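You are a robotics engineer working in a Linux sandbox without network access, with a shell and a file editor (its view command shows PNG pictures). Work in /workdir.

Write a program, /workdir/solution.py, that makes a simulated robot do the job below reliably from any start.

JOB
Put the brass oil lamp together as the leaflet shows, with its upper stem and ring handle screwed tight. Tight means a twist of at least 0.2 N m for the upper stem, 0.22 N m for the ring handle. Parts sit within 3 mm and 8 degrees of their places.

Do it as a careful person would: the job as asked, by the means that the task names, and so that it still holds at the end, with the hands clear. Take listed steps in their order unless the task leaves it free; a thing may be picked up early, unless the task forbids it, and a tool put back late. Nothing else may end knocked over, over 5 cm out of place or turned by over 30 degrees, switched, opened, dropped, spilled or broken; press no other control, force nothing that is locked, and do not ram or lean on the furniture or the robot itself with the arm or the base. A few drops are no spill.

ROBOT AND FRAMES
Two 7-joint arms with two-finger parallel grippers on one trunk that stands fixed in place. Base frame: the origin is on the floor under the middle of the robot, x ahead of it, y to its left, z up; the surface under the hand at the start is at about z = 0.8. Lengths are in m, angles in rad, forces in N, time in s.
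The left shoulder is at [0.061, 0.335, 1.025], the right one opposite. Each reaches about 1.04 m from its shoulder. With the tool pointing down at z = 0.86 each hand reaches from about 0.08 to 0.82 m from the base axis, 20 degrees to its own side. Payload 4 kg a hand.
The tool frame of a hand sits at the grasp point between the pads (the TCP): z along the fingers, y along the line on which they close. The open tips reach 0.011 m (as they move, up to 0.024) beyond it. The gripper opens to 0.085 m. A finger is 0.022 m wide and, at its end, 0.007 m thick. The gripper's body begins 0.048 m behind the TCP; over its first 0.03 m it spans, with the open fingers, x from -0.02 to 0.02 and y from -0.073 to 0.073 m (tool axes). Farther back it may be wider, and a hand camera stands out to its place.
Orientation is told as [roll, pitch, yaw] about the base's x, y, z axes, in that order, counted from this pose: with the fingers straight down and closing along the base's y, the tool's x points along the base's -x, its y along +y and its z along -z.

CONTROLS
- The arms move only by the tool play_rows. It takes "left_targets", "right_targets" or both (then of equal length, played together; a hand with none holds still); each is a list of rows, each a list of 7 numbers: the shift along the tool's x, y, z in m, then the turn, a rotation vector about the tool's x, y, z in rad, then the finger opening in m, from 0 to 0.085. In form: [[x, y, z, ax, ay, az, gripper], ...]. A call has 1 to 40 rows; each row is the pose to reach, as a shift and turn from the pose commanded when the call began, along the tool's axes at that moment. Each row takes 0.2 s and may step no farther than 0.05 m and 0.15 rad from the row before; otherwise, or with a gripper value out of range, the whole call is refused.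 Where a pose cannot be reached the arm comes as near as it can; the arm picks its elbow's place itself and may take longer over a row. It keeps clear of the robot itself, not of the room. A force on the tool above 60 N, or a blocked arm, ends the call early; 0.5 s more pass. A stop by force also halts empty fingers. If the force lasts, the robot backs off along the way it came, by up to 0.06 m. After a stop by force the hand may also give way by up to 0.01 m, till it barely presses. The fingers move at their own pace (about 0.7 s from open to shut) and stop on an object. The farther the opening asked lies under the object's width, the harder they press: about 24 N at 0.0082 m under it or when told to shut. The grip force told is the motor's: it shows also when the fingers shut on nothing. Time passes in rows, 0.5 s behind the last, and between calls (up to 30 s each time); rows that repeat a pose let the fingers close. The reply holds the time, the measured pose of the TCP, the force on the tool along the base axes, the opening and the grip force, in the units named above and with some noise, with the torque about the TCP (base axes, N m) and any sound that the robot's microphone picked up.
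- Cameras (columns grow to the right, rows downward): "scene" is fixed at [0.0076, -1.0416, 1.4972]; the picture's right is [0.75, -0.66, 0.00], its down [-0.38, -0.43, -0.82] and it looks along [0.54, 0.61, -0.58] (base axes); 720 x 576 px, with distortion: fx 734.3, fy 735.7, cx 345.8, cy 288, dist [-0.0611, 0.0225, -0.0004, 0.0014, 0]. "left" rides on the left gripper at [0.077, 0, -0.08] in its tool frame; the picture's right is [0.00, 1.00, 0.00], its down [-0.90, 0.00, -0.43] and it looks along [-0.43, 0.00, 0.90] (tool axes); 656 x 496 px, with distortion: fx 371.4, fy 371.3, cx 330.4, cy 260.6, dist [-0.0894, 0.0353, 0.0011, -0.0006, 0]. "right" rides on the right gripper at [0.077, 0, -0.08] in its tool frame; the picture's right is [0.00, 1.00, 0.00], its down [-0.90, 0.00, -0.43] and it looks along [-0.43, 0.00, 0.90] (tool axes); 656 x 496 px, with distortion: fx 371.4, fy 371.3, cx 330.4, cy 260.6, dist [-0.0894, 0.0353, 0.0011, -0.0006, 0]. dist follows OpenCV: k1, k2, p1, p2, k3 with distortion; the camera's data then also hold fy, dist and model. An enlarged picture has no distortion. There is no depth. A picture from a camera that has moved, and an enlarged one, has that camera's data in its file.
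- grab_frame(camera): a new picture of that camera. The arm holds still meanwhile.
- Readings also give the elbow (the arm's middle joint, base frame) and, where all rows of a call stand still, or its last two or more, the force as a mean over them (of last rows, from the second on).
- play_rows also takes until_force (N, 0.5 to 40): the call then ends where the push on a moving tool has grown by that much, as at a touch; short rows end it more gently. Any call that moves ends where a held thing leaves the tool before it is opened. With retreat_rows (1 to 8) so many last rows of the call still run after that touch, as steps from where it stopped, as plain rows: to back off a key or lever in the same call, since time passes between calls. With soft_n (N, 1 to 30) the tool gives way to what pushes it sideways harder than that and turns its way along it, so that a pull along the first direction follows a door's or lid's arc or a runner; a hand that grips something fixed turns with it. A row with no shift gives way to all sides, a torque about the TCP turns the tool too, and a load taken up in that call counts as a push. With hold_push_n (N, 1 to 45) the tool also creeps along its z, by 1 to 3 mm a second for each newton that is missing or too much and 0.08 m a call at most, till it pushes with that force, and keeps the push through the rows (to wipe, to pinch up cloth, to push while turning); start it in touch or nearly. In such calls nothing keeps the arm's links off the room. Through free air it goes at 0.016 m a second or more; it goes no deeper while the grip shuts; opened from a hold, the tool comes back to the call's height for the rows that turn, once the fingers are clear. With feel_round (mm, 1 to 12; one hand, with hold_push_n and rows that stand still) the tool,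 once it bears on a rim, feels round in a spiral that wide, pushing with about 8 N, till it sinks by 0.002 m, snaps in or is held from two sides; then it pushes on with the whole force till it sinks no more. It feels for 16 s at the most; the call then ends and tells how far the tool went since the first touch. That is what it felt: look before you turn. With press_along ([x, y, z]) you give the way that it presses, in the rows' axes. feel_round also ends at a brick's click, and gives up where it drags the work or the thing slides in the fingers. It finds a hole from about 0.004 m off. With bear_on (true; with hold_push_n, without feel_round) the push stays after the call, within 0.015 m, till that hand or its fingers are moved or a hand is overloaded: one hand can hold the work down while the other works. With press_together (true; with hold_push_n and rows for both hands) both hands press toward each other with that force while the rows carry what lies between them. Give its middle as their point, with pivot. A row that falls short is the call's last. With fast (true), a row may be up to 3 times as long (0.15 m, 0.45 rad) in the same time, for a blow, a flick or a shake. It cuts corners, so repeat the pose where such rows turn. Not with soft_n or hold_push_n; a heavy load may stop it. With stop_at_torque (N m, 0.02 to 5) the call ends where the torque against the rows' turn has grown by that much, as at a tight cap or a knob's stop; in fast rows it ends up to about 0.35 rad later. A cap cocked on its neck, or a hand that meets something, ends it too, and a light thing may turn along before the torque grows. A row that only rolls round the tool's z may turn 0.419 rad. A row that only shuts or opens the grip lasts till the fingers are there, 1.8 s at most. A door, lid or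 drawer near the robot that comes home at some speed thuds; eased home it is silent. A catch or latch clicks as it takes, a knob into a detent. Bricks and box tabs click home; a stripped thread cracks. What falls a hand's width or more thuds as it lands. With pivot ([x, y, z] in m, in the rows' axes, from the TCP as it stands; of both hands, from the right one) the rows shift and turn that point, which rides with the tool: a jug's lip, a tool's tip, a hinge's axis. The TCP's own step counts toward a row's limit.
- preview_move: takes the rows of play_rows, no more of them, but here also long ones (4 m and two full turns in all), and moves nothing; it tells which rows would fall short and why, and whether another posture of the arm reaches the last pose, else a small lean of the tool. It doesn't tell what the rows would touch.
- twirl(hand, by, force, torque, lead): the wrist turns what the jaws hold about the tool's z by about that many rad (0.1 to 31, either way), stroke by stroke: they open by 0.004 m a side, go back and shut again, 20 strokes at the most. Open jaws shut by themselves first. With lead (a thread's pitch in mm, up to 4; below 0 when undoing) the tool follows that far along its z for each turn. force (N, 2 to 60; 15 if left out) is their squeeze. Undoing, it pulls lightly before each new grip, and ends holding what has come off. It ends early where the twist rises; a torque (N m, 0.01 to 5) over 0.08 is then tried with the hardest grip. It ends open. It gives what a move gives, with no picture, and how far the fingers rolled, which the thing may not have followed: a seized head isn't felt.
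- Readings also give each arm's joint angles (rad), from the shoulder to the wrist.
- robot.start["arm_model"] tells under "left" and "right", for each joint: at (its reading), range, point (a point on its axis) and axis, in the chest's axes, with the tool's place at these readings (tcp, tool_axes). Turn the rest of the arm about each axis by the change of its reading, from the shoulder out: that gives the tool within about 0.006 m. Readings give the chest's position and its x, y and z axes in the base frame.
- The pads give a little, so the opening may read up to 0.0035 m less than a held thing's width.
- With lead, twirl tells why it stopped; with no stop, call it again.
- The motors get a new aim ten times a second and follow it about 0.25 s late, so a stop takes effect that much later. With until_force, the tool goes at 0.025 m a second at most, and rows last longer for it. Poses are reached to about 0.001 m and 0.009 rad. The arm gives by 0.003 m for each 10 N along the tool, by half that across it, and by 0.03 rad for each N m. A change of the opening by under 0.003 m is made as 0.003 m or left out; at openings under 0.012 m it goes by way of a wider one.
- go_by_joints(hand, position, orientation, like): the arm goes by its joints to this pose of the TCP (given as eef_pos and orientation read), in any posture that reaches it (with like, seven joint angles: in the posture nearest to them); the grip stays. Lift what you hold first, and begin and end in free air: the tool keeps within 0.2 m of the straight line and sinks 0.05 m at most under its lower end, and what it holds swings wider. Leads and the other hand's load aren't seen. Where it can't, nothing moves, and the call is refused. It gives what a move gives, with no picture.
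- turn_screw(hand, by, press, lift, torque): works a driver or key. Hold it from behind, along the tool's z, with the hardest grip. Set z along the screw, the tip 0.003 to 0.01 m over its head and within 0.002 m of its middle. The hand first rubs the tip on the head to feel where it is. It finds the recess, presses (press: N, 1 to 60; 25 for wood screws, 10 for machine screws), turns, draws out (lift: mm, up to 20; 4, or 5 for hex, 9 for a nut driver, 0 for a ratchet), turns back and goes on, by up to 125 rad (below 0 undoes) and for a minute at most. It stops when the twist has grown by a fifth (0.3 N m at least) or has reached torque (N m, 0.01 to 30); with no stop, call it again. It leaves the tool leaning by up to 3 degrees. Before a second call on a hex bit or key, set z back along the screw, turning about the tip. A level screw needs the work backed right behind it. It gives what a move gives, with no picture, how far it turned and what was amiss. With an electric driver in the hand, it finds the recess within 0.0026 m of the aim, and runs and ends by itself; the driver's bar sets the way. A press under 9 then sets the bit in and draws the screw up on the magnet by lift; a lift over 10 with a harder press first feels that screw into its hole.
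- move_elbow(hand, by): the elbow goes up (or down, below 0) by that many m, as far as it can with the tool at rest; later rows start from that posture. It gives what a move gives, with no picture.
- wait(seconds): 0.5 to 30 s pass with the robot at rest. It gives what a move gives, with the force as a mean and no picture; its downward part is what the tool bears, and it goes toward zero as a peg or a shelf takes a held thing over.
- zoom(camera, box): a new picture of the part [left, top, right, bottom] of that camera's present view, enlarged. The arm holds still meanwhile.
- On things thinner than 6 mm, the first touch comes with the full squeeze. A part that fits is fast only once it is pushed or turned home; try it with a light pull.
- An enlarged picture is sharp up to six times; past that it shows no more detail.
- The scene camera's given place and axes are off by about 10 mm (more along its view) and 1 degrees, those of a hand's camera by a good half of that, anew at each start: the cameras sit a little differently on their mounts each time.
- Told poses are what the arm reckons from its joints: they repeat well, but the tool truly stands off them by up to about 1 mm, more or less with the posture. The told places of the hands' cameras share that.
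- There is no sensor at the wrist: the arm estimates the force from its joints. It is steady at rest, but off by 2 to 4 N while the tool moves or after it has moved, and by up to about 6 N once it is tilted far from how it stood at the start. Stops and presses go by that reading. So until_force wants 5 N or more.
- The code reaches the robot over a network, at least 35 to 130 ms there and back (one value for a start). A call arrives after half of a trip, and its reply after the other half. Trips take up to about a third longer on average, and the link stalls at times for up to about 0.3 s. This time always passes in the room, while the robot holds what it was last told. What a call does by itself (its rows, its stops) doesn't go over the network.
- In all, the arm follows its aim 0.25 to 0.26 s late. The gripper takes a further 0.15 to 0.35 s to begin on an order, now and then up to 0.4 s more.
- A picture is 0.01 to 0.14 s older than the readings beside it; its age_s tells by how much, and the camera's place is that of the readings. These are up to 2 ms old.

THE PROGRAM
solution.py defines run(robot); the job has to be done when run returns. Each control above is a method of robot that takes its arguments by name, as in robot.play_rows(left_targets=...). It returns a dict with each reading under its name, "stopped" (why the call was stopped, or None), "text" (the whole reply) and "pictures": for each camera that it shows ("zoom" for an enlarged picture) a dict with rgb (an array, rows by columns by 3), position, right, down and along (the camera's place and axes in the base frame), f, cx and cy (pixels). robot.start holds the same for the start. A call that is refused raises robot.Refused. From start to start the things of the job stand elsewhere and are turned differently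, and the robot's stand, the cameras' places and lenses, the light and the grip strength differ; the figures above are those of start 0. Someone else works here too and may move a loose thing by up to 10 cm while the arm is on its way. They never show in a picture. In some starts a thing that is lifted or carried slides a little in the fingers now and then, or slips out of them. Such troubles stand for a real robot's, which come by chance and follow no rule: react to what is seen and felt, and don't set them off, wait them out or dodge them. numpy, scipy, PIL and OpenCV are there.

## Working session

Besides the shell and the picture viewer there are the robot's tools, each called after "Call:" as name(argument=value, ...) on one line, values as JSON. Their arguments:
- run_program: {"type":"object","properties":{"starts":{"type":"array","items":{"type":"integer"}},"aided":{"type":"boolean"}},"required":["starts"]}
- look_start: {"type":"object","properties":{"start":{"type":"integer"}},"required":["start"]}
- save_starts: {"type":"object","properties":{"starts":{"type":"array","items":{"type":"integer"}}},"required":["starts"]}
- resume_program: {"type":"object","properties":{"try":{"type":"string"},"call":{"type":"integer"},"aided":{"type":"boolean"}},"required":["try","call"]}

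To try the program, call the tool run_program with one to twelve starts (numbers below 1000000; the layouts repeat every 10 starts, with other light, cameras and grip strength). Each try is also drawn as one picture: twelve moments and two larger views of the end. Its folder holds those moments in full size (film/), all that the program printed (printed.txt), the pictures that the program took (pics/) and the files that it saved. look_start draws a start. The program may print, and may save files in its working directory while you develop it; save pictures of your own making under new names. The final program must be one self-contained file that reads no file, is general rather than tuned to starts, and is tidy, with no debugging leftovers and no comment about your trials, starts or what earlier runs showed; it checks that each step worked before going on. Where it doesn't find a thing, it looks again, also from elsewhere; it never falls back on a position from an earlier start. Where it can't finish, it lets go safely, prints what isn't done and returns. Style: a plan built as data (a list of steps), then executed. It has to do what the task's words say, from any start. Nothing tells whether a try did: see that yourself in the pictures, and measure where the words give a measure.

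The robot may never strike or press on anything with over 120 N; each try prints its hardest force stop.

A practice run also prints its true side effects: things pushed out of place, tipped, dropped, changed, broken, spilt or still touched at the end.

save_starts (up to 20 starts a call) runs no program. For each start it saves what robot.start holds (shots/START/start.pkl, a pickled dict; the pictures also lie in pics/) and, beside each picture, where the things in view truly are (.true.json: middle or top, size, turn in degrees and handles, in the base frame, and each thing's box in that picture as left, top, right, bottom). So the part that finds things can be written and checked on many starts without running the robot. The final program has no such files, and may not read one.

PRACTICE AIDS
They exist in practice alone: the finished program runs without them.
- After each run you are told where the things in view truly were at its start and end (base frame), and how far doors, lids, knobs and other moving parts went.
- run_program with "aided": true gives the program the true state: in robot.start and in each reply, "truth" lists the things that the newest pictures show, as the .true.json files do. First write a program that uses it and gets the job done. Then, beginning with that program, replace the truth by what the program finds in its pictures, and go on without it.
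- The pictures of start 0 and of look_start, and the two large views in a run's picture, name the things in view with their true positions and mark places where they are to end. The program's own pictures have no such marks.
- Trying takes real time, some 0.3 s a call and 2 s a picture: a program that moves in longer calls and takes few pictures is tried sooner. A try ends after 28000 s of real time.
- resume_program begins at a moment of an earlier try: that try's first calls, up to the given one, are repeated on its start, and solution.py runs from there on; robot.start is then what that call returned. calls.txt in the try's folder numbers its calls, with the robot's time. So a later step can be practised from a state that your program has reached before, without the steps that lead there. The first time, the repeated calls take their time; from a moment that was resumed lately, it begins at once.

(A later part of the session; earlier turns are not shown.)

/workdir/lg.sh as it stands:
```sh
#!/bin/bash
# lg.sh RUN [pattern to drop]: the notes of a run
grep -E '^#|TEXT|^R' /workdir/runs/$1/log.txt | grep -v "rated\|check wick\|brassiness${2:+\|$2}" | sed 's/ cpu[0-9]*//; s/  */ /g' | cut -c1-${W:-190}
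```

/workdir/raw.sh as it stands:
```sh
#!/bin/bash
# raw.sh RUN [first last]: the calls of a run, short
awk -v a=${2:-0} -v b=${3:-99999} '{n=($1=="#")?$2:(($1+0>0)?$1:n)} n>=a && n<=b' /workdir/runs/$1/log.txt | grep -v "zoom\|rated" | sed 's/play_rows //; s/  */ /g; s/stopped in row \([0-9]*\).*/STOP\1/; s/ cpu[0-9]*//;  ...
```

View /workdir/runs/071_start103/film.png

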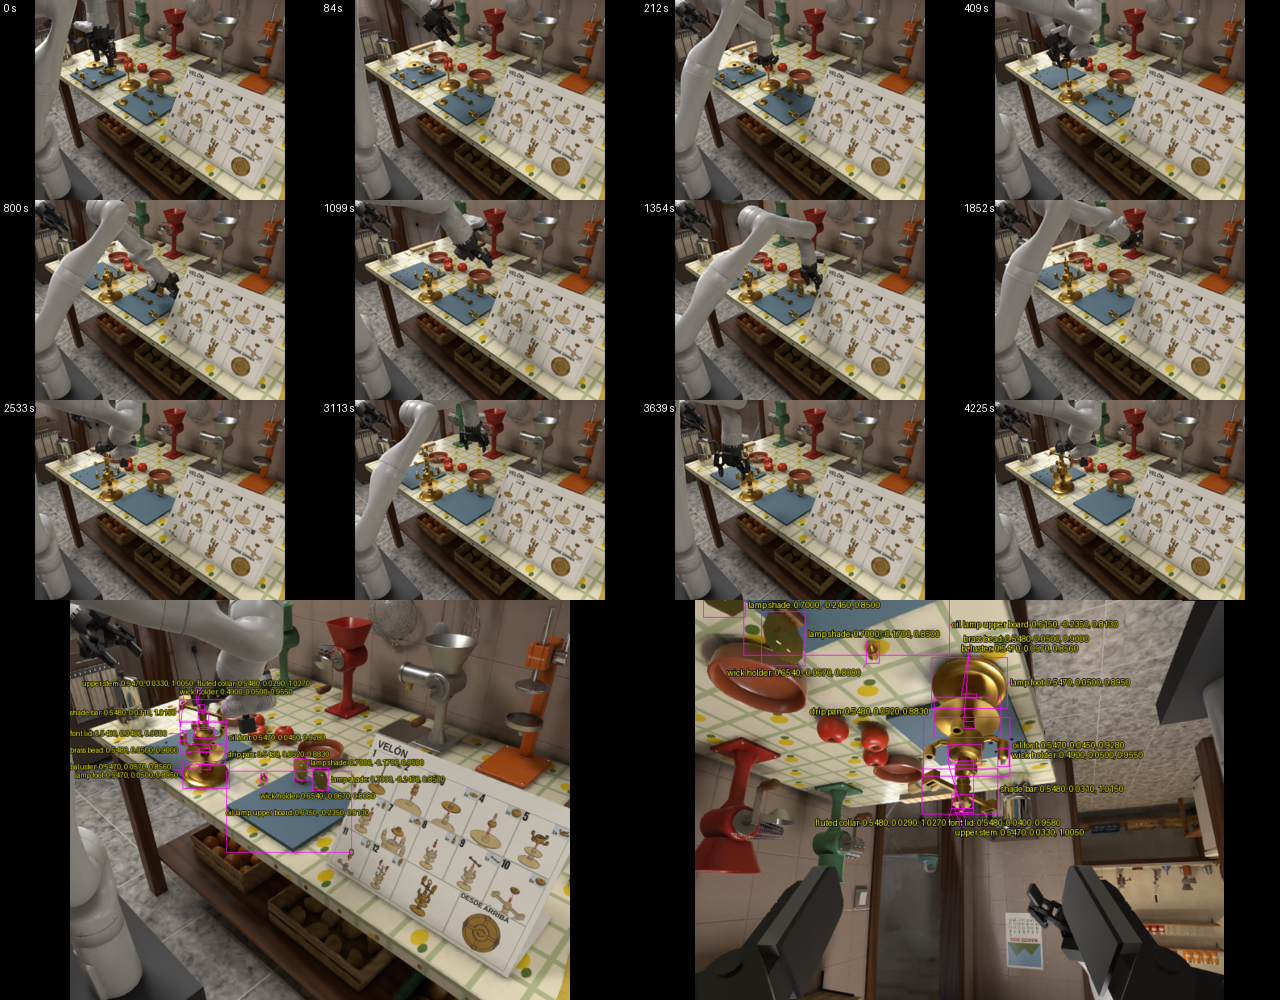

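```bash
cd /workdir; ls -l --time-style=full-iso runs/071_start10*/log.txt runs/071_start10*/film.png | awk '{print $7, $9}'; W=170 ./lg.sh 071_start103 | awk '$2>=440 && $2<=1200' | cut -c1-170 | grep -v "check \|slid\|CHECKPOINT" | head -120
```

```text
00:00:00.000000000 runs/071_start100/film.png
06:22:21.609905936 runs/071_start100/log.txt
00:00:00.000000000 runs/071_start101/film.png
06:28:19.443067648 runs/071_start101/log.txt
00:00:00.000000000 runs/071_start102/film.png
06:25:01.504190076 runs/071_start102/log.txt
00:00:00.000000000 runs/071_start103/film.png
07:24:03.876167366 runs/071_start103/log.txt
00:00:00.000000000 runs/071_start104/film.png
06:24:48.208936438 runs/071_start104/log.txt
00:00:00.000000000 runs/071_start105/film.png
06:27:06.362474744 runs/071_start105/log.txt
00:00:00.000000000 runs/071_start106/film.png
06:25:59.990530900 runs/071_start106/log.txt
00:00:00.000000000 runs/071_start107/film.png
07:36:11.429573438 runs/071_start107/log.txt
00:00:00.000000000 runs/071_start108/film.png
06:24:31.690298743 runs/071_start108/log.txt
00:00:00.000000000 runs/071_start109/film.png
06:30:28.812049858 runs/071_start109/log.txt
# 442 line up [ 1.03 -0.57 -0. ] [ 0.27 -0.38 -0.02] (0.65 0.84 0.63)
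# 442 sight font lid [0.75 0.85] [ 0.67 -0.37 0.05] [-0.11 0.05 -0.07] lamp [0.87 0.81] [99. 79.] [ 0.25 -0.11 -0.16] 0.00
# 444 over [-0.16 0.08 0.36]
# 445 entry False [-0.06 0.38 -7.94]
# 451 plan upper stem 24 1 right 0.87 w26 | tilt 37 az -21 camz -0.55 open 44 c 0.42 | tilt 30 az 45 camz 0.50 open 44 c 0.16
# 456 pick upper stem right [0.85] [124.] [-0.41 1.04 -0.01] 0.63
# 459 gripped 25.20 26.20 41.3
# 461 SETBACK mount the upper stem the upper stem slipped out of the fingers
# 505 sites 2 (upper stem)
# 522 plan upper stem 24 1 right 3.56 w8 | tilt 7 az -73 camz -0.13 open 14 c 2.04 | tilt 85 az 90 camz 1.00 open 26 c 0.42
# 528 pick upper stem right [0.79] [154.] [ 0. -1.08 0.04] -0.29
# 531 gripped 8.00 7.60 41.7
# 532 SETBACK mount the upper stem the upper stem slipped out of the fingers
# 574 sites 2 (upper stem)
# 587 plan upper stem 24 1 right 4.28 w8 | tilt 17 az 89 camz -0.30 open 19 c 1.74 | tilt 110 az 105 camz -0.94 open 26 c 1.08
# 592 pick upper stem right [0.76] [254.] [-0.76 -0.39 0.01] 0.10
# 594 SETBACK mount the upper stem the fingers met something on the way to the upper stem
# 637 sites 2 (upper stem)
# 650 plan upper stem 24 1 right 5.33 w8 | tilt 17 az 89 camz -0.30 open 14 c 2.19 | tilt 110 az 105 camz -0.94 open 26 c 1.08
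# 655 pick upper stem right [0.76] [254.] [-0.8 -0.03 0.05] 0.10
# 658 gripped 8.00 7.60 41.9
# 660 SETBACK mount the upper stem the upper stem slipped out of the fingers
# 702 sites 2 (upper stem)
# 717 plan upper stem 24 1 None
# 717 plan upper stem 24 4 None
# 717 plan upper stem 1 4 right 9.20 w40 | tilt 13 az 2 camz 0.23 open 58 c 0.47 | tilt 13 az 77 camz 0.22 open 58 c 5.65
# 722 pick upper stem right [0.74] [271.] [-0.26 0.09 -0. ] -0.21
# 725 gripped 40.00 40.22 41.1
# 733 sites 1 (upper stem)
# 744 plan upper stem 24 1 left 1.16 w26 | tilt 27 az -15 camz -0.46 open 44 c 0.28 | tilt 65 az -105 camz 0.91 open 44 c 0.44
# 748 pick upper stem left [0.79] [257.] [-0.17 -0.24 -0.07] -0.09
# 751 gripped 25.60 26.20 42.3
# 759 line up [ 0.43 0.67 -0. ] [-1.9 1.13 -0.34] (0.97 0.80 0.67 0.81)
# 759 sight upper stem [0.81 0.69] [ 1.61 0.41 -0.04] [ 0.19 -0.01 0.88] lamp [0.85 0.71] [104. 36.] [-0.6 -0.19 0.15] 0.00
# 761 over [0.41 0.05 0.15]
# 762 entry False [ 0.31 -0.05 -7.55]
# 767 screw left 0.35 [ 0.41 0.82 -0.77 0.79 0.54 1.68 0.38] brace 1.14
# 767 screw right 0.19 [ 0.34 0.63 -0.46 1.03 0.26 1.53 -0.21] brace 1.05
# 777 pick upper stem right [0.8 0.8] [231. 211.] [ 1. -1.04 -0.51] -0.00
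# 784 left 5.96 6.90
# 787 wring 6.90 1.00 False 6.90 twist 0.03 [525.18 -40.08] 2.03 wound 1.10 26.80 41.5
# 787 steady (1.10 [-0.32 -0.91 -0.26] -0.97 0.04)
# 791 pick oil font left [0.5] [480.] [-0.37 -1.37 -0.1 ] 0.23
# 794 braced 17.60 41.7 [ 1. -0.7 0.6]
# 799 wring 2.04 0.25 False 2.04 twist -0.07 [525.18 -40.08] 2.93 wound 1.42 26.80 20.1
# 804 wring 3.05 0.25 False 3.05 twist 0.04 [525.23 -39.93] 1.53 wound 1.91 26.80 20.0
# 809 wring 3.14 0.25 False 3.14 twist 0.08 [525.53 -39.08] 2.73 wound 2.41 25.60 18.4
# 814 wring 3.14 0.25 False 3.14 twist 0.01 [525.48 -39.68] 0.03 wound 2.91 25.20 20.7
# 819 wring 3.14 0.25 False 3.15 twist 0.03 [525.38 -39.73] -0.17 wound 3.41 25.20 20.3
# 824 wring 3.14 0.25 False 3.15 twist 0.02 [525.48 -39.83] -1.07 wound 3.91 25.20 20.4
# 829 wring 3.14 0.25 True 1.38 twist -0.07 [525.48 -39.83] -1.17 wound 4.13 25.60 14.8
# 832 wring 0.60 0.25 True 0.02 twist -0.09 [525.48 -39.83] -1.07 wound 4.13 25.20 42.0
# 835 wring 0.60 0.42 True 0.05 twist -0.10 [525.48 -39.83] -0.97 wound 4.14 25.20 41.4
# 840 slots right [0.04 0.03 0.11 0.75 0.03 0.04 0.75 0.11] (153.93 -116.07 -26.07 63.93)
# 840 plan shade bar 2 1 right 2.55 w20 | tilt 15 az 90 camz 0.26 open 38 c 0.58 | tilt 15 az -26 camz 0.26 open 38 c 1.19
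# 847 pick shade bar right [0.77] [513.] [-0.4 -0.07 0.1 ] 0.04
# 850 gripped 20.80 20.00 41.4
# 857 line up [ 1.11 0.48 -0. ] [ 0.05 -0.21 -0.59] (0.74 0.77 0.73 0.80 0.72)
# 857 sight shade bar [0.77 0.65] [ 0.73 -0.05 -0.39] [-0.2 0.11 0.06] lamp [0.65 0.75] [135. 293.] [0.03 0.41 0.2 ] -0.00
# 859 over [-0.13 0.26 -0.16]
# 860 entry False [-0.23 -0.34 -7.86]
# 866 plan fluted collar 8 1 None
# 866 plan fluted collar 8 4 right 9.47 w27 | tilt 40 az -76 camz -0.64 open 45 c 1.24 | tilt 50 az -38 camz 0.77 open 45 c 6.90
# 866 plan fluted collar 1 4 right 8.87 w27 | tilt 27 az -79 camz -0.46 open 45 c 0.18 | tilt 63 az 69 camz 0.89 open 45 c 5.64
# 872 pick fluted collar right [0.8] [177.] [0.44 0.41 0.01] 0.08
# 875 gripped 0.00 26.50 31.8
# 875 SETBACK mount the fluted collar the fingers missed the fluted collar
# 921 sites 2 (fluted collar)
# 938 plan fluted collar 8 1 None
# 938 plan fluted collar 8 4 right 9.40 w27 | tilt 35 az -96 camz -0.57 open 45 c 0.58 | tilt 55 az 67 camz 0.82 open 45 c 6.96
# 938 plan fluted collar 1 4 right 8.98 w26 | tilt 35 az -52 camz -0.57 open 44 c 0.74 | tilt 55 az 68 camz 0.82 open 44 c 5.63
# 944 pick fluted collar right [0.8] [165.] [0.85 0.46 0.01] 0.23
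# 947 gripped 26.00 26.24 41.5
# 949 strayed [-0.31 0.11 -0.49 -0.02 -0.26 0.3 0.42]
# 950 strayed [-0.48 0.44 -1.01 -0.01 -0.55 0.83 0.95]
# 951 strayed [-0.27 0.37 -0.67 -0.01 -0.37 0.61 0.7 ]
# 958 sites 1 (fluted collar)
# 967 plan fluted collar 8 1 right 1.62 w27 | tilt 16 az -112 camz -0.27 open 45 c 0.22 | tilt 75 az 83 camz 0.97 open 45 c 1.09
# 973 pick fluted collar right [0.87] [148.] [-0.28 -0.46 0.01] -0.65
# 976 gripped 26.00 27.00 41.2
# 980 strayed [-0.19 0.09 -0.32 -0. 0.13 0.18 -0.06]
# 985 line up [-0.61 0.17 -0. ] [ 0.45 0.51 -0.38] (0.00 0.00 0.71 0.76 0.93 0.82)
# 985 sight fluted collar [0.89 0.89] [ 1.46 -0.28 -0.78] [-0.07 1.24 -0. ] lamp [0.79 0.88] [69. 56.] [-0.02 0.07 -0.18] 0.00
# 987 over [-0.54 0.97 0.09]
# 988 entry False [-0.04 -0.43 -7.51]
# 994 plan ring handle 2 1 right 3.59 w22 | tilt 9 az 82 camz -0.14 open 40 c 0.76 | tilt 95 az 90 camz 1.00 open 40 c 1.54
# 1002 pick ring handle right [0.89] [251.] [ 0.11 -0.65 -0.09] 0.05
# 1005 gripped 20.40 22.00 42.1
# 1006 SETBACK mount the ring handle the ring handle slipped out of the fingers
# 1049 sites 2 (ring handle)
# 1064 plan ring handle 2 1 right 3.25 w22 | tilt 9 az 84 camz 0.14 open 40 c 0.19 | tilt 95 az 90 camz -1.00 open 40 c 1.77
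# 1070 pick ring handle right [0.83] [268.] [ 0.5 -0.17 -0.01] -0.30
# 1073 gripped 20.40 22.00 41.6
# 1074 SETBACK mount the ring handle the ring handle slipped out of the fingers
# 1116 sites 2 (ring handle)
# 1133 plan ring handle 2 1 right 3.83 w22 | tilt 9 az 84 camz 0.15 open 40 c 0.18 | tilt 95 az 90 camz -1.00 open 40 c 1.76
# 1138 pick ring handle right [0.82] [269.] [ 0.53 0.18 -0.03] -0.07
# 1141 gripped 22.80 22.00 42.3
# 1150 line up [-0.68 0.75 -0. ] [ 0.75 0.05 -0.03] (0.00 0.00 0.00 0.64 0.00 0.75)
# 1150 sight ring handle [0.74 0.86] [-0.33 0.07 1.89] [-0.5 -0.22 0.4 ] lamp [0.6 0.89] [12. 32.] [ 0.2 0.02 -0.09] -0.00
# 1152 over [ 0.08 -0.22 0.52]
# 1153 entry True [ 1.28 -4.62 -5.58]
# 1194 SETBACK mount the ring handle not in its seat: wick holder, wick holder, wick holder, wick holder, shade bar, ring handle
```

```bash
cd /workdir && for r in "456 461" "528 532" "655 660" "1002 1006" "1070 1074" "1138 1160"; do W=210 ./raw.sh 071_start103 $r | grep -v "^# .* check"; echo; done
```

```text
# 456 pick upper stem right [0.85] [124.] [-0.41 1.04 -0.01] 0.63
457 t802 r n1 [ 1.33 0.56 -0.09 -0.33 0.41 -0.41 44.2 ] -> [ 720.6 -346.5 867.4] F [-2.9 0. 1.1] M [ 0.07 -0.4 0.11] gap 44.8/0 
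458 t804 r n9 [-0.14 -0.26 44.29 -0.16 -0.21 -0.14 44.2 ] {'until_force': 12} -> [ 745.2 -355.7 831.5] F [-2.9 -0.6 2. ] M [ 0.23 -0.34 0.17] gap 44.8/0 
459 t806 r n1 [g0.] -> [ 745.2 -355.7 831.3] F [-1.7 1.1 1.9] M [ 0.09 -0.29 0.03] gap 25.2/41 
# 459 gripped 25.20 26.20 41.3
460 t807 r n5 [-19.57 8.25 -28.37 0. 0. 0. 0. ] -> [ 745.1 -356.6 867.5] F [-2.5 0.4 -1.7] M [ 0.02 -0.51 -0.1 ] gap 25.2/42 
461 t810 go_by_joints r {'position': [0.519, -0.046, 1.1]} -> [ 736.6 -334.9 892.9] F [-1.6 -0.2 1.6] M [ 0.12 -0.26 0.08] gap 0.0/34 stopped (right hand): the held thing left the tool; the commanded pose is no
 TEXT stopped (right hand): the held thing left the tool; the commanded pose is now the measured one
# 461 SETBACK mount the upper stem the upper stem slipped out of the fingers
# 461 CHECKPOINT trouble

# 528 pick upper stem right [0.79] [154.] [ 0. -1.08 0.04] -0.29
529 t950 r n1 [-0.95 -0.05 -0.93 -0.26 -0.39 0.36 13.6 ] -> [ 753.1 -273.7 875.4] F [ 0.4 -0.7 -0.1] M [ 0.08 -0.06 0.01] gap 13.2/0 
530 t952 r n9 [-0.82 0.22 44.86 -0.04 0.01 -0.16 13.6 ] {'until_force': 12} -> [ 755.5 -280. 833.3] F [-2.3 0.5 4.5] M [-0.01 -0.11 0. ] gap 13.2/0 
531 t954 r n1 [g0.] -> [ 755.1 -280.2 833.1] F [-2.7 0.5 4.9] M [-0.14 -0.11 0. ] gap 8.0/42 
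# 531 gripped 8.00 7.60 41.7
532 t955 r n5 [ -4.23 -0.1 -32.6 0. 0. 0. 0. ] -> [ 755.8 -280.2 865. ] F [ 0.6 -0.2 -1. ] M [ 0.04 0.04 -0.08] gap 0.0/30 STOP5
# 532 SETBACK mount the upper stem the upper stem slipped out of the fingers
# 532 CHECKPOINT trouble

# 655 pick upper stem right [0.76] [254.] [-0.8 -0.03 0.05] 0.10
656 t1221 r n1 [ 0.39 1.23 0.76 -0.16 -0.06 -0.09 13.6 ] -> [ 751.9 -288.9 874.2] F [ 0.3 -1.2 0.9] M [ 0.17 -0.02 0.01] gap 13.2/0 
657 t1223 r n9 [ 0.08 -0.25 44.88 0.09 0.22 -0.2 13.6 ] {'until_force': 12} -> [ 753.1 -276.2 834.3] F [ 1.6 -3.1 5.7] M [ 0.13 -0.02 0.07] gap 13.2/0 
658 t1225 r n1 [g0.] -> [ 751.8 -275.5 834. ] F [ 0.4 -2.8 7.2] M [0.06 0.05 0.05] gap 8.0/42 
# 658 gripped 8.00 7.60 41.9
659 t1226 r n5 [ -9.56 -0.28 -30.9 0. 0. 0. 0. ] -> [ 751.9 -274.9 863.9] F [ 0.2 -1.5 -0.5] M [ 0.17 -0.02 -0.03] gap 8.0/42 
660 t1228 r n9 [ -64.23 88.24 -227.64 0.09 -0.1 0.01 0. ] -> [ 731.4 -278.5 946.7] F [ 0.4 -1.6 1.4] M [0.09 0.02 0.06] gap 0.0/32 STOP4
# 660 SETBACK mount the upper stem the upper stem slipped out of the fingers
# 660 CHECKPOINT trouble

# 1002 pick ring handle right [0.89] [251.] [ 0.11 -0.65 -0.09] 0.05
1003 t1896 r n1 [ 0.94 0.42 0.36 0.01 -0.11 0.12 40. ] -> [ 551.3 -336.1 891.9] F [ 0.4 -1.2 1.3] M [0.09 0. 0.09] gap 40.0/0 
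1004 t1898 r n9 [0. -0.62 44.32 0. -0.12 0.01 40. ] {'until_force': 12} -> [ 553.7 -328.8 849. ] F [ 0.9 -1.4 1.9] M [0.23 0.05 0.07] gap 40.0/0 
1005 t1900 r n1 [g0.] -> [ 553.8 -328.8 851.4] F [ 0.3 -0.5 5.4] M [0.24 0.1 0.08] gap 20.4/42 
# 1005 gripped 20.40 22.00 42.1
1006 t1900 r n4 [ -4.69 -1.7 -31.4 0. 0. 0. 0. ] -> [ 553.5 -328.8 868.5] F [ 1. -0.4 0.9] M [0.03 0.05 0.07] gap 0.0/34 STOP3
# 1006 SETBACK mount the ring handle the ring handle slipped out of the fingers
# 1006 CHECKPOINT trouble

# 1070 pick ring handle right [0.83] [268.] [ 0.5 -0.17 -0.01] -0.30
1071 t2024 r n1 [-0.37 0.88 -0.15 0.39 -0.03 0.22 40. ] -> [ 556.6 -335.7 892.5] F [ 0.5 -1.2 1.7] M [ 0.15 -0.02 -0.08] gap 39.6/0 
1072 t2027 r n9 [ 0.53 -0.71 44.98 -0.01 0.25 0.24 40. ] {'until_force': 12} -> [ 556.4 -329.6 848.5] F [ 0.1 -0.8 -0.3] M [ 0.19 -0.01 -0.1 ] gap 39.6/0 
1073 t2028 r n1 [g0.] -> [ 556.9 -329. 851.4] F [-1. -1.4 5.5] M [ 0.44 -0.08 -0.08] gap 20.4/42 
# 1073 gripped 20.40 22.00 41.6
1074 t2029 r n4 [ 4.67 1.44 -31.28 0. 0. 0. 0. ] -> [ 556. -329. 868.8] F [-0.3 -1.3 1.1] M [ 0.08 -0.02 -0.04] gap 0.0/34 STOP3
# 1074 SETBACK mount the ring handle the ring handle slipped out of the fingers
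# 1074 CHECKPOINT trouble

# 1138 pick ring handle right [0.82] [269.] [ 0.53 0.18 -0.03] -0.07
1139 t2149 r n1 [-0.32 0.21 0.17 -0.14 0.04 0.24 40. ] -> [ 555.6 -337.1 892.4] F [ 0.5 -0.9 0.2] M [0.07 0.02 0.03] gap 40.4/0 
1140 t2151 r n9 [ 0.61 0.31 44.84 0.4 -0.11 -0.28 40. ] {'until_force': 12} -> [ 557.1 -329.4 847.5] F [ 0.2 -2.1 1.8] M [ 0.27 -0.02 -0.05] gap 40.4/0 
1141 t2152 r n1 [g0.] -> [ 557.1 -329.6 848.5] F [ 1.1 -2.9 1.1] M [ 0.4 0.08 -0.09] gap 22.8/42 
# 1141 gripped 22.80 22.00 42.3
1142 t2154 r n5 [ 5.02 1.51 -34.35 0. 0. 0. 0. ] -> [ 557.2 -329.4 883.1] F [ 0.7 -2. -0.9] M [ 0.3 0.02 -0.09] gap 22.8/42 
1143 t2155 l n1 [-0.3 -1. -0.06 -0.48 0.48 -0.07 85. ] -> [ 435.4 172.5 1152.4] F [ 0.5 -1.4 2. ] M [ 0.52 0.03 -0.12] gap 85.3/0 
1144 t2156 r n2 [ 5.78 1.74 -39.54 0.09 0. -0.09 0. ] -> [ 557. -330.2 923. ] F [ 1.4 -1.3 -1.1] M [ 0.11 0.11 -0.05] gap 22.8/42 
R go_by_joints r {'position': [0.524, -0.06, 1.098]} REFUSED it found no way there; nothing moved
1145 t2163 r n32 [ 293.62 31.26 -132.67 -116.69 -11.4 -124.21 0. ] -> [ 525.6 -59.1 1097.5] F [ 0.9 -7.1 -2.5] M [0.07 0.01 0.02] gap 22.8/42 
1146 t2164 r n2 [39.45 1.27 -4.39 0.08 0.2 0.18 0. ] -> [ 524.8 -60.3 1058.5] F [ 0.6 -6.5 -0.5] M [-0.13 -0.03 0.08] gap 22.8/42 
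1147 t2165 r n1 [ 0.55 0.55 0.05 0. -0.2 -0.17 0. ] -> [ 523.6 -60.2 1057.8] F [ 1.5 -7.5 -1.6] M [0.05 0. 0.22] gap 22.8/42 
1148 t2166 r n1 [-0.63 13.86 -7.97 0. 0. 0. 0. ] -> [ 510.1 -68. 1057.9] F [ 1.6 -8.3 -1.4] M [ 0. -0.1 0.2] gap 22.8/42 
# 1150 line up [-0.68 0.75 0. ] [ 0.75 0.05 -0.03] (0.00 0.00 0.00 0.64 0.00 0.75)
# 1150 sight ring handle [0.74 0.86] [-0.33 0.07 1.89] [-0.5 -0.22 0.4 ] lamp [0.6 0.89] [12. 32.] [ 0.2 0.02 -0.09] -0.00
1151 t2168 r n2 [ 5.03 -13.73 6.33 0.45 0.02 -0.55 0. ] -> [ 523.5 -61.2 1052.8] F [ 1.8 -6.4 -1.3] M [-0.13 -0.15 0.25] gap 22.8/42 
1152 t2169 r n3 [ 5.39 -0.29 -0.55 -0.09 0.18 0.01 0. ] -> [ 523.9 -61.5 1047.9] F [ 2.1 -7.8 -2. ] M [ 0.06 -0.07 0.26] gap 22.8/41 
# 1152 over [ 0.08 -0.22 0.52]
1153 t2172 r n12 [11.49 0.16 -0.79 -0.09 0.24 0.05 0. ] {'until_force': 6} -> [ 525.1 -65.9 1037.8] F [ 0.2 -13. 0.3] M [ 0.02 -0.14 -0.1 ] gap 13.6/41 STOP12
 TEXT heard: thud, thud, thud
# 1153 entry True [ 1.28 -4.62 -5.58]
1155 t2174 r n1 [g40.] -> [ 527.7 -66.2 1037. ] F [ 1.2 -7.7 -0.9] M [-0.11 -0.08 0.08] gap 40.0/0 
 TEXT heard: thud, thud
1156 t2175 r n4 [ 0.18 -1.22 -44.98 0. 0. 0. 40. ] -> [ 524.7 -106.6 1033.7] F [ 2.3 -5.6 -1.8] M [ 0.09 -0.11 0.31] gap 40.0/0 
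# 1158 slid [ 0.6 0.19 0. ]
1159 t2179 l n1 [-0.23 0.36 -0.45 0.12 -0.1 0. 85. ] -> [ 435.7 172.6 1152.4] F [ 1.5 -0.2 -0.1] M [ 0.29 0.05 -0.14] gap 85.3/0 
1160 t2181 r n1 [g85.] -> [ 524.7 -106.2 1033.9] F [ 2.2 -5.7 -1.7] M [ 0.08 -0.1 0.29] gap 85.3/0 
```

```bash
cd /workdir && W=170 ./lg.sh 071_start107 | awk '$2>=145 && $2<=1040' | cut -c1-170 | grep -v "check \|slid\|CHECKPOINT\|wring\|over\|line up" | head -130
```

```text
# 145 spot [592.4 -40. 800.08] [650.58 -16.09 799.1 ] (-0.00 0.50)
# 145 plan lamp foot 24 1 right 0.33 w8 | tilt 35 az 65 camz 0.57 open 26 c 0.14 | tilt 35 az 60 camz 0.57 open 26 c 0.15
# 151 pick lamp foot right [0.9] [392.] [-1.13 -0.8 0.03] 0.00
# 154 gripped 8.00 7.80 24.7
# 155 glide 0.00
# 156 SETBACK stand the lamp foot the right arm fell short
# 156 spot [592.4 -40. 800.08] [598.36 -36.48 884.23] (-0.00 0.50)
# 156 glide 0.00
# 170 plan baluster 24 1 left 1.06 w32 | tilt 55 az 50 camz 0.82 open 50 c 0.43 | tilt 55 az -105 camz 0.82 open 50 c 0.45
# 178 pick baluster left [0.86] [208.] [-0.35 0.16 0.02] -0.00
# 181 gripped 32.80 32.50 24.7
# 189 poor sight [0.87 0.81] [0.23 0.88]
# 189 sight baluster [0.87 0.81] [ 1.11 0.51 -0.06] [-0.32 0.01 0.13] lamp [0.23 0.89] [109. 65.] [-0.02 -0.32 -0.02] 0.00
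# 192 entry True [-0.22 -0.83 2.2 ]
# 197 poor sight [0.87 0.8 ] [0.23 0.89]
# 197 sight baluster [0.87 0.8 ] [ 0.49 -0.17 -0.02] [ 0.23 -1.84 0.17] lamp [0.23 0.89] [108. 69.] [ 0.03 -0. -0.05] -0.00
# 200 entry True [0.01 0.27 1.87]
# 205 poor sight [0.85 0.79] [0.22 0.86]
# 205 sight baluster [0.86 0.79] [ 1.21 -0.02 1.14] [ 0.58 -6.12 1.04] lamp [0.22 0.86] [113. 69.] [ 0.05 0.04 -0.01] -0.00
# 208 poor sight [0.86 0.79] [0.23 0.86]
# 208 sight baluster [0.86 0.79] [0.12 0.07 0.01] [ 0.03 -0.04 0.02] lamp [0.24 0.86] [111. 65.] [ 0.04 -0. -0.02] 0.00
# 211 entry True [-0.65 -0.84 1.45]
# 216 poor sight [0.87 0.81] [0.12 0.86]
# 216 sight baluster [0.87 0.81] [ 0.77 0.14 -0.69] [ 0.32 -2.42 0.75] lamp [0.12 0.86] [115. 71.] [ 0.03 0.07 -0. ] 0.00
# 222 poor sight [0.86 0.8 ] [0.13 0.89]
# 222 sight baluster [0.86 0.8 ] [0.39 0.29 0.34] [-0.1 0.04 0.15] lamp [0.13 0.89] [123. 65.] [-0.01 -0.04 0.04] 0.00
# 225 entry True [-0.04 -1.05 1.63]
# 230 poor sight [0.91 0.79] [0.12 0.77]
# 230 sight baluster [0.91 0.79] [1.11 0.17 0.52] [ 0.41 -4.94 1.25] lamp [0.12 0.77] [114. 63.] [-0.08 -0.01 0.03] 0.00
# 233 poor sight [0.91 0.79] [0.13 0.75]
# 233 sight baluster [0.91 0.79] [ 0. -0.12 0.11] [ 0.08 -0. -0.06] lamp [0.13 0.75] [114. 63.] [0.02 0.09 0.02] 0.00
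# 236 entry True [-0.14 0.11 -0.38]
# 241 poor sight [0.91 0.79] [0.14 0.73]
# 241 sight baluster [0.92 0.79] [ 1.12 0.58 -2.42] [ 0.81 -6.72 4. ] lamp [0.13 0.73] [111. 79.] [-0.23 0.07 -0.13] 0.00
# 248 poor sight [0.87 0.78] [0.12 0.79]
# 248 sight baluster [0.87 0.78] [ 0.02 -0.98 -0.09] [0.54 0.45 0.26] lamp [0.1 0.74] [73. 66.] [-0.19 -0.06 0.05] -0.00
# 251 entry True [0.69 0.3 1.29]
# 256 poor sight [0.88 0.77] [0.18 0.79]
# 256 sight baluster [0.88 0.78] [ 0.05 0.29 -0.21] [-0.21 -0.05 0.08] lamp [0.18 0.8 ] [77. 66.] [-0.01 0.05 0.6 ] 0.00
# 259 entry True [0.2 0.14 0.63]
# 264 poor sight [0.88 0.77] [0.18 0.72]
# 264 sight baluster [0.88 0.77] [0.76 0.2 0.34] [-0.08 -0.11 0.13] lamp [0.18 0.72] [79. 66.] [ 0.02 -0.03 -0.01] 0.00
# 267 entry True [-0.2 0.21 1.33]
# 272 sight baluster [0.89 0.77] [-1.16 -0. -0.27] [-0. -0.17 -0.06] lamp [0.77 0.89] [70. 75.] [0.33 0.69 0.25] 0.00
# 275 sight baluster [0.89 0.78] [ 0.38 -0.33 0.06] [ 0.17 0.03 -0.01] lamp [0.76 0.91] [64. 71.] [0.02 0.03 0.13] 0.00
# 278 entry False [-0.52 -0.44 -7.5 ]
# 285 plan drip pan 24 1 left 1.16 w24 | tilt 30 az 5 camz 0.50 open 42 c 0.23 | tilt 30 az -60 camz 0.50 open 42 c 0.67
# 292 pick drip pan left [0.85] [359.] [-0.56 -0.55 0.05] 0.00
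# 295 gripped 23.20 24.20 24.5
# 302 sight drip pan [0.64 0.5 ] [-0.38 0.01 0.07] [ 0.56 -1.1 0.06] lamp [0.9 0.72] [195. 105.] [ 0.02 -0.05 0.2 ] -0.00
# 305 entry False [-0.31 0.16 -8. ]
# 311 plan brass bead 48 1 left 1.08 w27 | tilt 35 az -85 camz 0.57 open 45 c 0.20 | tilt 35 az -60 camz 0.57 open 45 c 0.56
# 315 pick brass bead left [0.86] [156.] [-0.78 -0.17 0.03] 0.00
# 318 gripped 27.60 27.00 25.4
# 325 sight brass bead [0.77 0.9 ] [ 0.87 0.54 -0.48] [-0.05 -0.21 0.09] lamp [0.54 0.86] [29. 66.] [-0.05 0.17 0.02] 0.00
# 328 entry False [ 0.61 0.19 -7.96]
# 334 plan oil font 4 1 left 0.36 w55 | tilt 25 az 0 camz 0.42 open 73 c 0.14 | tilt 25 az -60 camz 0.42 open 73 c 0.05
# 339 pick oil font left [0.74] [924.] [-0.41 -0.27 0. ] -0.11
# 342 gripped 56.80 55.40 25.0
# 349 sight oil font [0.67 0.5 ] [-1.44 0.08 1.97] [-0.01 2.82 0.04] lamp [0.71 0.93] [ 25. 122.] [-0.27 0.14 -0.3 ] 0.00
# 352 sight oil font [0.66 0.52] [ 0. -0.01 0.01] [ 0.02 -0.02 0.01] lamp [0.75 0.93] [ 24. 122.] [-0.29 0.22 -0.32] 0.00
# 355 entry False [-0.22 0.21 -8.56]
# 361 plan wick holder 24 1 left 2.28 w16 | tilt 25 az -69 camz 0.42 open 34 c 0.16 | tilt 25 az -60 camz 0.42 open 34 c 0.99
# 366 pick wick holder left [0.89] [81.] [ 0.32 -0.29 0.01] -0.00
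# 369 gripped 15.60 15.80 25.0
# 376 sight wick holder [0.88 0.8 ] [-0.84 0.29 0.25] [0. 0.7 0.05] lamp [0.6 0.75] [375. 258.] [ 0.09 -0.4 -0.59] 0.07
# 379 entry False [-0.38 0.07 -7.87]
# 385 plan wick holder 24 1 left 2.19 w16 | tilt 30 az -55 camz 0.50 open 34 c 0.30 | tilt 30 az -45 camz 0.50 open 34 c 0.77
# 388 pick wick holder left [0.91] [76.] [-0.13 -0.07 0.01] -0.00
# 391 gripped 15.60 15.80 25.0
# 398 sight wick holder [0.81 0.9 ] [-0.52 0.44 1.3 ] [-0.26 1.07 -0.05] lamp [0.66 0.73] [286. 281.] [ 0.07 -0.29 -0.06] 0.05
# 401 entry False [-0.06 -0.62 -8.35]
# 407 plan wick holder 24 1 left 2.16 w16 | tilt 30 az -58 camz 0.50 open 34 c 0.29 | tilt 30 az -59 camz 0.50 open 34 c 0.74
# 411 pick wick holder left [0.9] [78.] [-0.2 -0.02 0.01] -0.00
# 414 gripped 15.60 15.80 24.9
# 421 sight wick holder [0.63 0.7 ] [-0.75 0.15 -0.3 ] [0.09 0.98 0.1 ] lamp [0.63 0.63] [290. 506.] [-0.17 -1.26 0.39] 0.02
# 424 entry False [-0.11 0.04 -8.16]
# 430 plan wick holder 24 1 left 2.30 w16 | tilt 20 az -85 camz 0.34 open 34 c 0.38 | tilt 20 az -60 camz 0.34 open 34 c 0.73
# 435 pick wick holder left [0.8] [87.] [-0.59 -0.69 0.01] -0.00
# 438 gripped 15.60 15.80 25.4
# 445 sight wick holder [0.81 0.83] [0.17 0.21 0.22] [-0.04 -0.24 0.03] lamp [0.65 0.84] [330. 128.] [-0.13 -0.84 -0.61] -0.02
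# 448 entry False [-0.18 0.06 -8.25]
# 454 plan font lid 24 1 right 0.97 w20 | tilt 24 az 37 camz 0.41 open 38 c 0.13 | tilt 25 az 45 camz 0.42 open 38 c 0.30
# 461 pick font lid right [0.82] [252.] [-0.71 -0.77 -0. ] 0.00
# 464 gripped 20.40 20.00 25.0
# 471 sight font lid [0.72 0.84] [-0.07 -0.48 0.09] [-0.44 1.18 -0.39] lamp [0.89 0.87] [118. 78.] [ 0.02 0.07 -0.43] -0.00
# 474 entry False [ 1.02 -0.11 -8.63]
# 480 plan upper stem 24 1 None
# 480 plan upper stem 24 4 None
# 480 plan upper stem 1 4 None
# 480 plan upper stem 24 4 right 8.49 w26 | tilt 16 az -59 camz 0.05 open 44 c 1.17 | tilt 2 az 30 camz 0.04 open 44 c 5.59
# 480 plan upper stem 1 4 right 8.49 w26 | tilt 16 az -59 camz 0.05 open 44 c 1.17 | tilt 2 az 30 camz 0.04 open 44 c 5.59
# 486 pick upper stem right [0.73] [264.] [-0.85 -0.99 0.05] -0.18
# 488 SETBACK mount the upper stem the fingers met something on the way to the upper stem
# 532 sites 2 (upper stem)
# 547 plan upper stem 24 1 None
# 547 plan upper stem 24 4 None
# 547 plan upper stem 1 4 right 10.64 w44 | tilt 29 az -75 camz -0.47 open 62 c 1.33 | tilt 30 az 100 camz -0.47 open 62 c 5.73
# 554 pick upper stem right [0.7] [290.] [ 0.02 -0.93 0.07] -0.42
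# 557 gripped 44.40 44.01 24.2
# 562 SETBACK mount the upper stem the upper stem slipped out of the fingers
# 603 sites 2 (upper stem)
# 618 plan upper stem 24 1 right 1.47 w8 | tilt 7 az -112 camz -0.12 open 26 c 0.21 | tilt 85 az 75 camz 1.00 open 26 c 0.25
# 623 pick upper stem right [0.75] [270.] [-0.05 -0.5 0.04] -0.11
# 626 gripped 8.00 7.60 24.7
# 630 strayed [-0.29 0.19 -0.52 -0.01 0.24 0.36 -0.05]
# 635 sight upper stem [0.73 0.76] [ 0.08 -0.48 0. ] [0.29 2.6 0.01] lamp [ nan 0.88] [ 0. 36.] [-0.01 -0.03 0.04] 0.00
# 638 sight upper stem [0.71 0.77] [-0.3 0.11 -0.1 ] [-0.14 0.02 0.13] lamp [ nan 0.84] [ 0. 36.] [ 0.12 0.07 -0.01] 0.00
# 641 entry False [-0.3 0.43 -7.33]
# 646 screw left 0.67 [ 0.55 0.99 -0.33 0.29 0.29 1.88 -0.12] brace 0.79
# 646 screw right 0.37 [ 0.39 0.82 -0.37 0.66 0.27 1.69 -0.09] brace 1.03
# 653 pick upper stem right [0.75 0.77] [250. 207.] [-0.03 -0.32 -0.6 ] -0.00
# 660 left 5.96 6.90
# 663 steady (1.03 [-0.24 -0.94 -0.26] -0.97 0.04)
# 668 pick oil font left [0.51] [495.] [0.71 0.43 0.01] 0.09
# 671 braced 18.00 24.9 [-0.4 -1.1 1.4]
# 717 slots right [0.04 0.04 0.07 0.31 0.04 0.04 0.31 0.07] (169.38 -100.62 -10.62 79.38)
# 717 plan shade bar 2 1 right 2.40 w20 | tilt 25 az 8 camz 0.42 open 38 c 0.49 | tilt 25 az -11 camz 0.42 open 38 c 1.21
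# 725 pick shade bar right [0.78] [573.] [-0.72 -0.79 0.04] 0.77
# 728 gripped 20.80 20.00 25.0
# 736 sight shade bar [0.66 0.7 ] [-0.47 0.21 2. ] [0.48 0.3 0.25] lamp [0.43 0.79] [177. 268.] [ 0.1 0.22 -0.18] 0.00
# 739 entry False [ 0.58 -0.13 -8.18]
# 745 plan fluted collar 8 1 right 1.68 w29 | tilt 25 az -11 camz 0.42 open 47 c 0.96 | tilt 25 az 30 camz 0.42 open 47 c 0.34
# 750 pick fluted collar right [0.75] [202.] [-0.89 -1.19 0.03] -0.79
# 753 gripped 28.10 29.00 24.1
# 760 sight fluted collar [0.82 0.81] [ 2.13 0.08 -1.25] [ 0.21 -1.99 0.18] lamp [0.69 0.81] [101. 54.] [-0.07 0.27 0.11] 0.00
# 763 sight fluted collar [0.82 0.64] [-0.2 -0.03 -0.3 ] [ 0.07 0.6 -0.15] lamp [0.74 0.82] [99. 57.] [-0.1 0.36 0.1 ] -0.00
# 766 entry False [ 0.49 0.69 -7.9 ]
# 772 plan ring handle 2 1 None
# 772 plan ring handle 2 4 right 7.17 w22 | tilt 30 az 55 camz 0.02 open 40 c 0.44 | tilt 19 az 28 camz 0.32 open 40 c 5.99
```

```bash
cd /workdir && W=170 ./lg.sh 071_start107 | awk '$2>=772 && $2<=1250' | cut -c1-170 | grep -v "slid\|CHECKPOINT\|over" | head -80; W=210 ./raw.sh 071_start107 912 945 | grep -v "^# "
```

```text
# 772 check oil font [0.59 0.61] [498. 335.] [-0.07 -0. 0.14] [-0. -0. -0.11]
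# 772 check upper stem [0.77 0.55] [224. 40.] [ 0.06 0.04 -0.04] [ 0. -0. -0.]
# 772 check shade bar [0.67 0.56] [431. 353.] [-0.05 -0.05 -0.15] [-0. -0. 0.01]
# 772 check fluted collar [0.67 0.55] [126. 146.] [-0.16 -0.24 -0.11] [0.08 0.6 0.55]
# 772 plan ring handle 2 1 None
# 772 plan ring handle 2 4 right 7.17 w22 | tilt 30 az 55 camz 0.02 open 40 c 0.44 | tilt 19 az 28 camz 0.32 open 40 c 5.99
# 772 plan ring handle 1 4 right 7.17 w22 | tilt 30 az 55 camz 0.02 open 40 c 0.44 | tilt 19 az 28 camz 0.32 open 40 c 5.99
# 777 pick ring handle right [0.86] [249.] [-0.52 -0.04 -0.07] 0.46
# 780 gripped 22.80 22.00 24.8
# 786 sites 1 (ring handle)
# 794 plan ring handle 2 1 right 3.38 w22 | tilt 7 az -121 camz -0.11 open 40 c 0.14 | tilt 95 az 60 camz 1.00 open 40 c 1.37
# 799 pick ring handle right [0.89] [250.] [ 0.05 -0.56 0.11] -0.05
# 802 gripped 22.00 22.00 24.6
# 811 line up [ 0.22 -0.33 0. ] [ 0.48 -0.22 -0.86] (0.00 0.00 0.00 0.81 0.00 0.58)
# 811 sight ring handle [0.63 0.55] [0.35 0.21 2.78] [1.79 1.88 0.21] lamp [0.39 0.87] [31. 32.] [-0.09 0.02 0.09] 0.00
# 814 line up [-0.07 0.01 0. ] [ 0.56 -0.04 -0.8 ] (0.00 0.00 0.00 0.83 0.00 0.64)
# 814 sight ring handle [0.67 0.59] [-0.26 0.6 0.01] [1.18 0.12 0.19] lamp [0.44 0.86] [31. 32.] [-0.08 -0.07 0.09] -0.00
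# 817 entry False [-0.5 0.61 -5.07]
# 823 check oil font [0.62 0.55] [503. 62.] [ 0.19 -0.49 0.04] [-0. 0. -0.06]
# 823 check upper stem [0.77 0.56] [196. 176.] [-0.19 0.17 0.02] [ 0. 0. -0.]
# 823 check shade bar [0.74 0.65] [431. 374.] [0.13 0.18 0.13] [-0. -0. -0.05]
# 823 check ring handle [0.84 0.76] [236. 250.] [ 0.33 -0.4 -0.62] [-0.65 -0.06 5.83]
# 823 screw right 1.78 [ 0.45 0.76 -0.36 0.65 0.25 1.76 -1.2 ] brace 0.60
# 832 pick ring handle right [0.74 0.82] [149. 52.] [ 0.27 -1.15 -0.92] 5.36
# 834 steady (0.60 [-0.17 -0.95 -0.26] -0.97 0.03)
# 838 pick shade bar left [0.58] [406.] [ 0.08 -2.77 -0.35] 1.90
# 841 braced 11.20 25.2 [-2.2 -0.2 1.2]
# 841 skew 6.25
# 847 wring 3.14 0.27 False 3.15 twist 0.03 [598.07 -34.42] 3.44 wound 0.50 6.40 23.4
# 852 wring 3.14 0.27 False 3.14 twist -0.04 [598.17 -34.52] 3.94 wound 1.00 6.80 24.0
# 857 wring 3.14 0.27 False 3.14 twist 0.06 [598.07 -34.67] 2.64 wound 1.50 6.40 23.2
# 862 wring 3.14 0.27 False 3.14 twist 0.02 [598.07 -34.47] 2.24 wound 2.00 6.80 23.4
# 867 wring 3.14 0.27 False 3.14 twist 0.00 [598.17 -34.52] 1.84 wound 2.50 6.40 23.9
# 872 wring 3.14 0.27 False 3.14 twist 0.05 [598.17 -34.47] -0.16 wound 3.00 6.40 23.0
# 877 wring 3.14 0.27 False 3.14 twist -0.04 [598.17 -34.52] 0.64 wound 3.50 6.40 23.4
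# 882 wring 3.14 0.27 True 2.90 twist -0.02 [598.17 -34.52] -0.46 wound 3.96 6.80 23.0
# 885 wring 0.60 0.27 True 0.03 twist -0.08 [598.17 -34.52] -0.36 wound 3.97 6.40 24.8
# 888 wring 0.60 0.38 True 0.05 twist 0.12 [598.17 -34.52] -0.46 wound 3.97 6.80 24.4
# 893 check oil font [0.59 0.56] [310. 331.] [-0.09 -0.2 -0.28] [0. 0. 0.08]
# 893 check upper stem [0.75 0.4 ] [198. 66.] [ 0.01 -0.16 -0.42] [-0. 0. 0.]
# 893 check shade bar [0.65 0.48] [401. 323.] [0.09 0.6 1.01] [0. 0. 0.81]
# 893 check ring handle [0.82 0.53] [ 78. 150.] [-0.11 -1.08 0.05] [ 0.27 -0.48 0.36]
# 893 skew 1.13
# 893 plan lamp shade 2 1 right 0.55 w2 | tilt 35 az 90 camz 0.57 open 20 c 0.35 | tilt 35 az 76 camz 0.57 open 20 c 0.16
# 901 pick lamp shade right [0.63] [147.] [ 0.32 -0.77 0. ] -0.08
# 904 gripped 2.00 2.00 18.6
# 911 line up [-0.62 -0.95 -0. ] [0.59 0.2 0.42] (0.10 0.39 0.28 0.17 0.15 0.21)
# 911 poor sight [0.45 0.21] [0.18 0.2 ]
# 911 sight lamp shade [0.45 0.19] [ 0.47 -0.05 -1.7 ] [ 0.03 -5.14 0.69] lamp [0.19 0.18] [399. 245.] [-0.91 -0.86 -0.12] 0.12
# 913 check oil font [0.24 0.16] [214. 463.] [-0.07 0.09 -0.26] [-0. -0. 2.17]
# 913 check upper stem [0.3 0.15] [ 55. 196.] [ 0.17 -0.16 -0.08] [-0. -0. -0.]
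# 913 check shade bar [0.14 0.19] [415. 433.] [-0.01 -0.19 0.44] [0. 0. 0.12]
# 941 check oil font [0.09 0.02 0. ] [156. 310. 139.] [-0.61 -1.18 0.01] [ 0. 0. -0.13]
# 941 check oil font [0.03 0.01 0. ] [211. 73. 132.] [-0.19 -0.96 -0.02] [ 0. -0. 0.52]
# 941 check oil font [0.03 0.04 0. ] [344. 248. 163.] [ 0.49 0.1 -0.04] [ 0. 0. -0.05]
# 941 check oil font [0.03 0.04 0.01] [323. 153. 148.] [ 0.28 0.07 -0.02] [ 0. -0. -0.41]
# 941 check upper stem [0.11 0.07 0.01] [158. 136. 80.] [-0.7 -0.37 -0.24] [ 0. -0. 0.]
# 941 check shade bar [0.04 0.1 0.03] [515. 407. 488.] [-0.7 -0.34 -0.15] [0. 0. 0.33]
# 941 SETBACK mount the lamp shade not in its seat: wick holder, wick holder, wick holder, wick holder, shade bar
# 983 sites 6 (shade bar wick holder wick holder wick holder wick holder)
# 1017 sites 6 (shade bar wick holder wick holder wick holder wick holder)
# 1037 SETBACK mount the lamp shade the lamp shade slipped out of the fingers
# 1078 sites 7 (shade bar lamp shade wick holder wick holder wick holder wick holder)
# 1120 sites 6 (shade bar lamp shade wick holder wick holder wick holder)
# 1144 sites 6 (shade bar lamp shade wick holder wick holder wick holder)
# 1188 sites 6 (shade bar lamp shade wick holder wick holder wick holder)
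# 1213 plan wick holder 24 1 right 3.98 w16 | tilt 6 az 123 camz -0.10 open 27 c 1.11 | tilt 85 az 75 camz 1.00 open 34 c 0.95
# 1219 pick wick holder right [0.8] [108.] [-0.25 -0.14 -0.01] 0.14
# 1222 gripped 15.60 15.80 24.8
# 1234 poor sight [0.74 0.78] [0.06 0. ]
# 1234 sight wick holder [0.76 0.78] [ 0.17 -0.52 1.33] [ 0.39 1.27 -0.36] lamp [0.06 0. ] [388. 314.] [-0.77 -0.03 -0.28] 1.20
# 1236 check lamp foot [ nan 0.01] [ 0. 125.] [-0.58 -0.76 -0.03] [0. 0. 0.]
# 1236 check oil font [0.06 0.03] [597. 652.] [-0.59 -0.78 0.08] [ 0. -0. 0.43]
# 1239 strayed [ 0.43 -0.04 0.58 0.01 0.55 -0.21 -0.67]
# 1240 strayed [ 0.28 -0.02 0.37 0.02 -0.13 -0.1 0.06]
# 1246 check lamp foot [0.02 0.06 0.02] [151. 109. 143.] [-0.59 0.27 0.1 ] [-0. 0. 0.]
# 1246 check oil font [0.01 0.04 0.07] [525. 561. 605.] [-0.59 0.3 0.03] [0. 0. 0.28]
# 1246 SETBACK mount the wick holder not in its seat: oil font
914 t1650 r n8 [-181.91 12.52 -107.14 10.72 19.73 -9.22 0. ] -> [ 580.6 -282.2 1082.3] F [1.4 0.4 2.6] M [-0.39 0.13 0.07] gap 2.0/19 
 TEXT heard: thud, thud
918 t1652 go_by_joints r {'position': [0.598, -0.229, 1.149]} -> [ 597.3 -228.8 1149.2] F [ 0.8 -0.8 1.5] M [-0.14 0.01 -0.03] gap 2.0/19 
 TEXT heard: thud, thud, thud, thud
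920 t1654 r n9 [ 15.08 -95.19 89.03 12.39 -33.62 -41.82 0. ] -> [ 502.3 -147.3 1111. ] F [ 1.1 -0.2 -0.5] M [0.06 0.24 0.06] gap 2.0/19 
921 t1657 go_by_joints r {'position': [0.46, -0.09, 1.151]} -> [ 460.4 -90.4 1150.5] F [3. 0.6 0.4] M [-0.06 0.54 0. ] gap 2.0/18 
926 t1664 go_by_joints r {'position': [0.542, -0.132, 1.178]} -> [ 542.2 -131.4 1177.8] F [ 3. -1.3 -1.2] M [0.18 0.47 0.16] gap 2.0/18 
931 t1668 r n13 [-82.29 7.15 24.66 17.84 -6.85 74.67 0. ] -> [ 495.6 -188.7 1133.4] F [ 3.1 -0.3 1.8] M [-0.14 0.38 0.18] gap 2.0/19 
932 t1671 r n14 [ 30.94 38.5 -45.66 24.78 -14.32 79.42 0. ] -> [ 504.1 -252.4 1153.1] F [2.6 0.9 1.4] M [-0.28 0.31 0.22] gap 2.0/18 
933 t1673 l n1 [g85.] -> [ 504.3 172.9 1152.4] F [ 0.3 -1.1 0.6] M [ 0.11 -0.01 -0.06] gap 85.3/0 
934 t1674 l n5 [-29.27 42.37 115.11 -0.07 19.91 -0.2 85. ] -> [ 584. 89.3 1100.7] F [ 0.4 -0.5 -0.3] M [-0.06 0.18 -0.09] gap 85.3/0 
936 t1680 go_by_joints l {'position': [0.492, 0.123, 1.006]} -> [ 492.6 122.5 1006. ] F [ 0.3 0.9 -1.3] M [-0.02 0.12 -0.03] gap 85.3/0 
937 t1686 go_by_joints l {'position': [0.49, 0.022, 1.066]} -> [ 489.8 21.4 1066.2] F [-1.3 0.5 -1.8] M [ 0.01 -0.14 -0.14] gap 85.3/0 
939 t1689 l n12 [-22.3 56.57 37.52 -21.2 16.03 -70.06 85. ] -> [ 534. 78.4 1058.5] F [-0.8 -0.4 -1.1] M [ 0.11 -0.05 -0.01] gap 85.3/0 
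940 t1692 l n11 [ -4.4 -57.7 -29.78 -20.29 13.84 -62.51 85. ] -> [ 572. 61.4 1109. ] F [-0.6 0.8 -1.9] M [-0.19 0.06 -0.08] gap 85.3/0 
942 t1701 go_by_joints l {'position': [0.576, 0.23, 1.114]} -> [ 576.6 230.2 1114.8] F [-1.3 -0.8 -0.2] M [ 0.13 -0.13 0.05] gap 85.3/0 
943 t1703 l n7 [-123.93 -143.65 -59.89 10.95 12.27 -25.13 85. ] -> [ 519.2 420.4 1129.6] F [-0.7 -1.3 -0.3] M [ 0.23 -0.07 -0.01] gap 85.3/0 
944 grab_frame l 
945 t1706 go_by_joints l {'position': [0.69, 0.4, 1.13]} -> [ 690. 399.4 1129.9] F [-1.6 -0.5 -1. ] M [-0.06 -0.18 0.02] gap 85.3/0 
```

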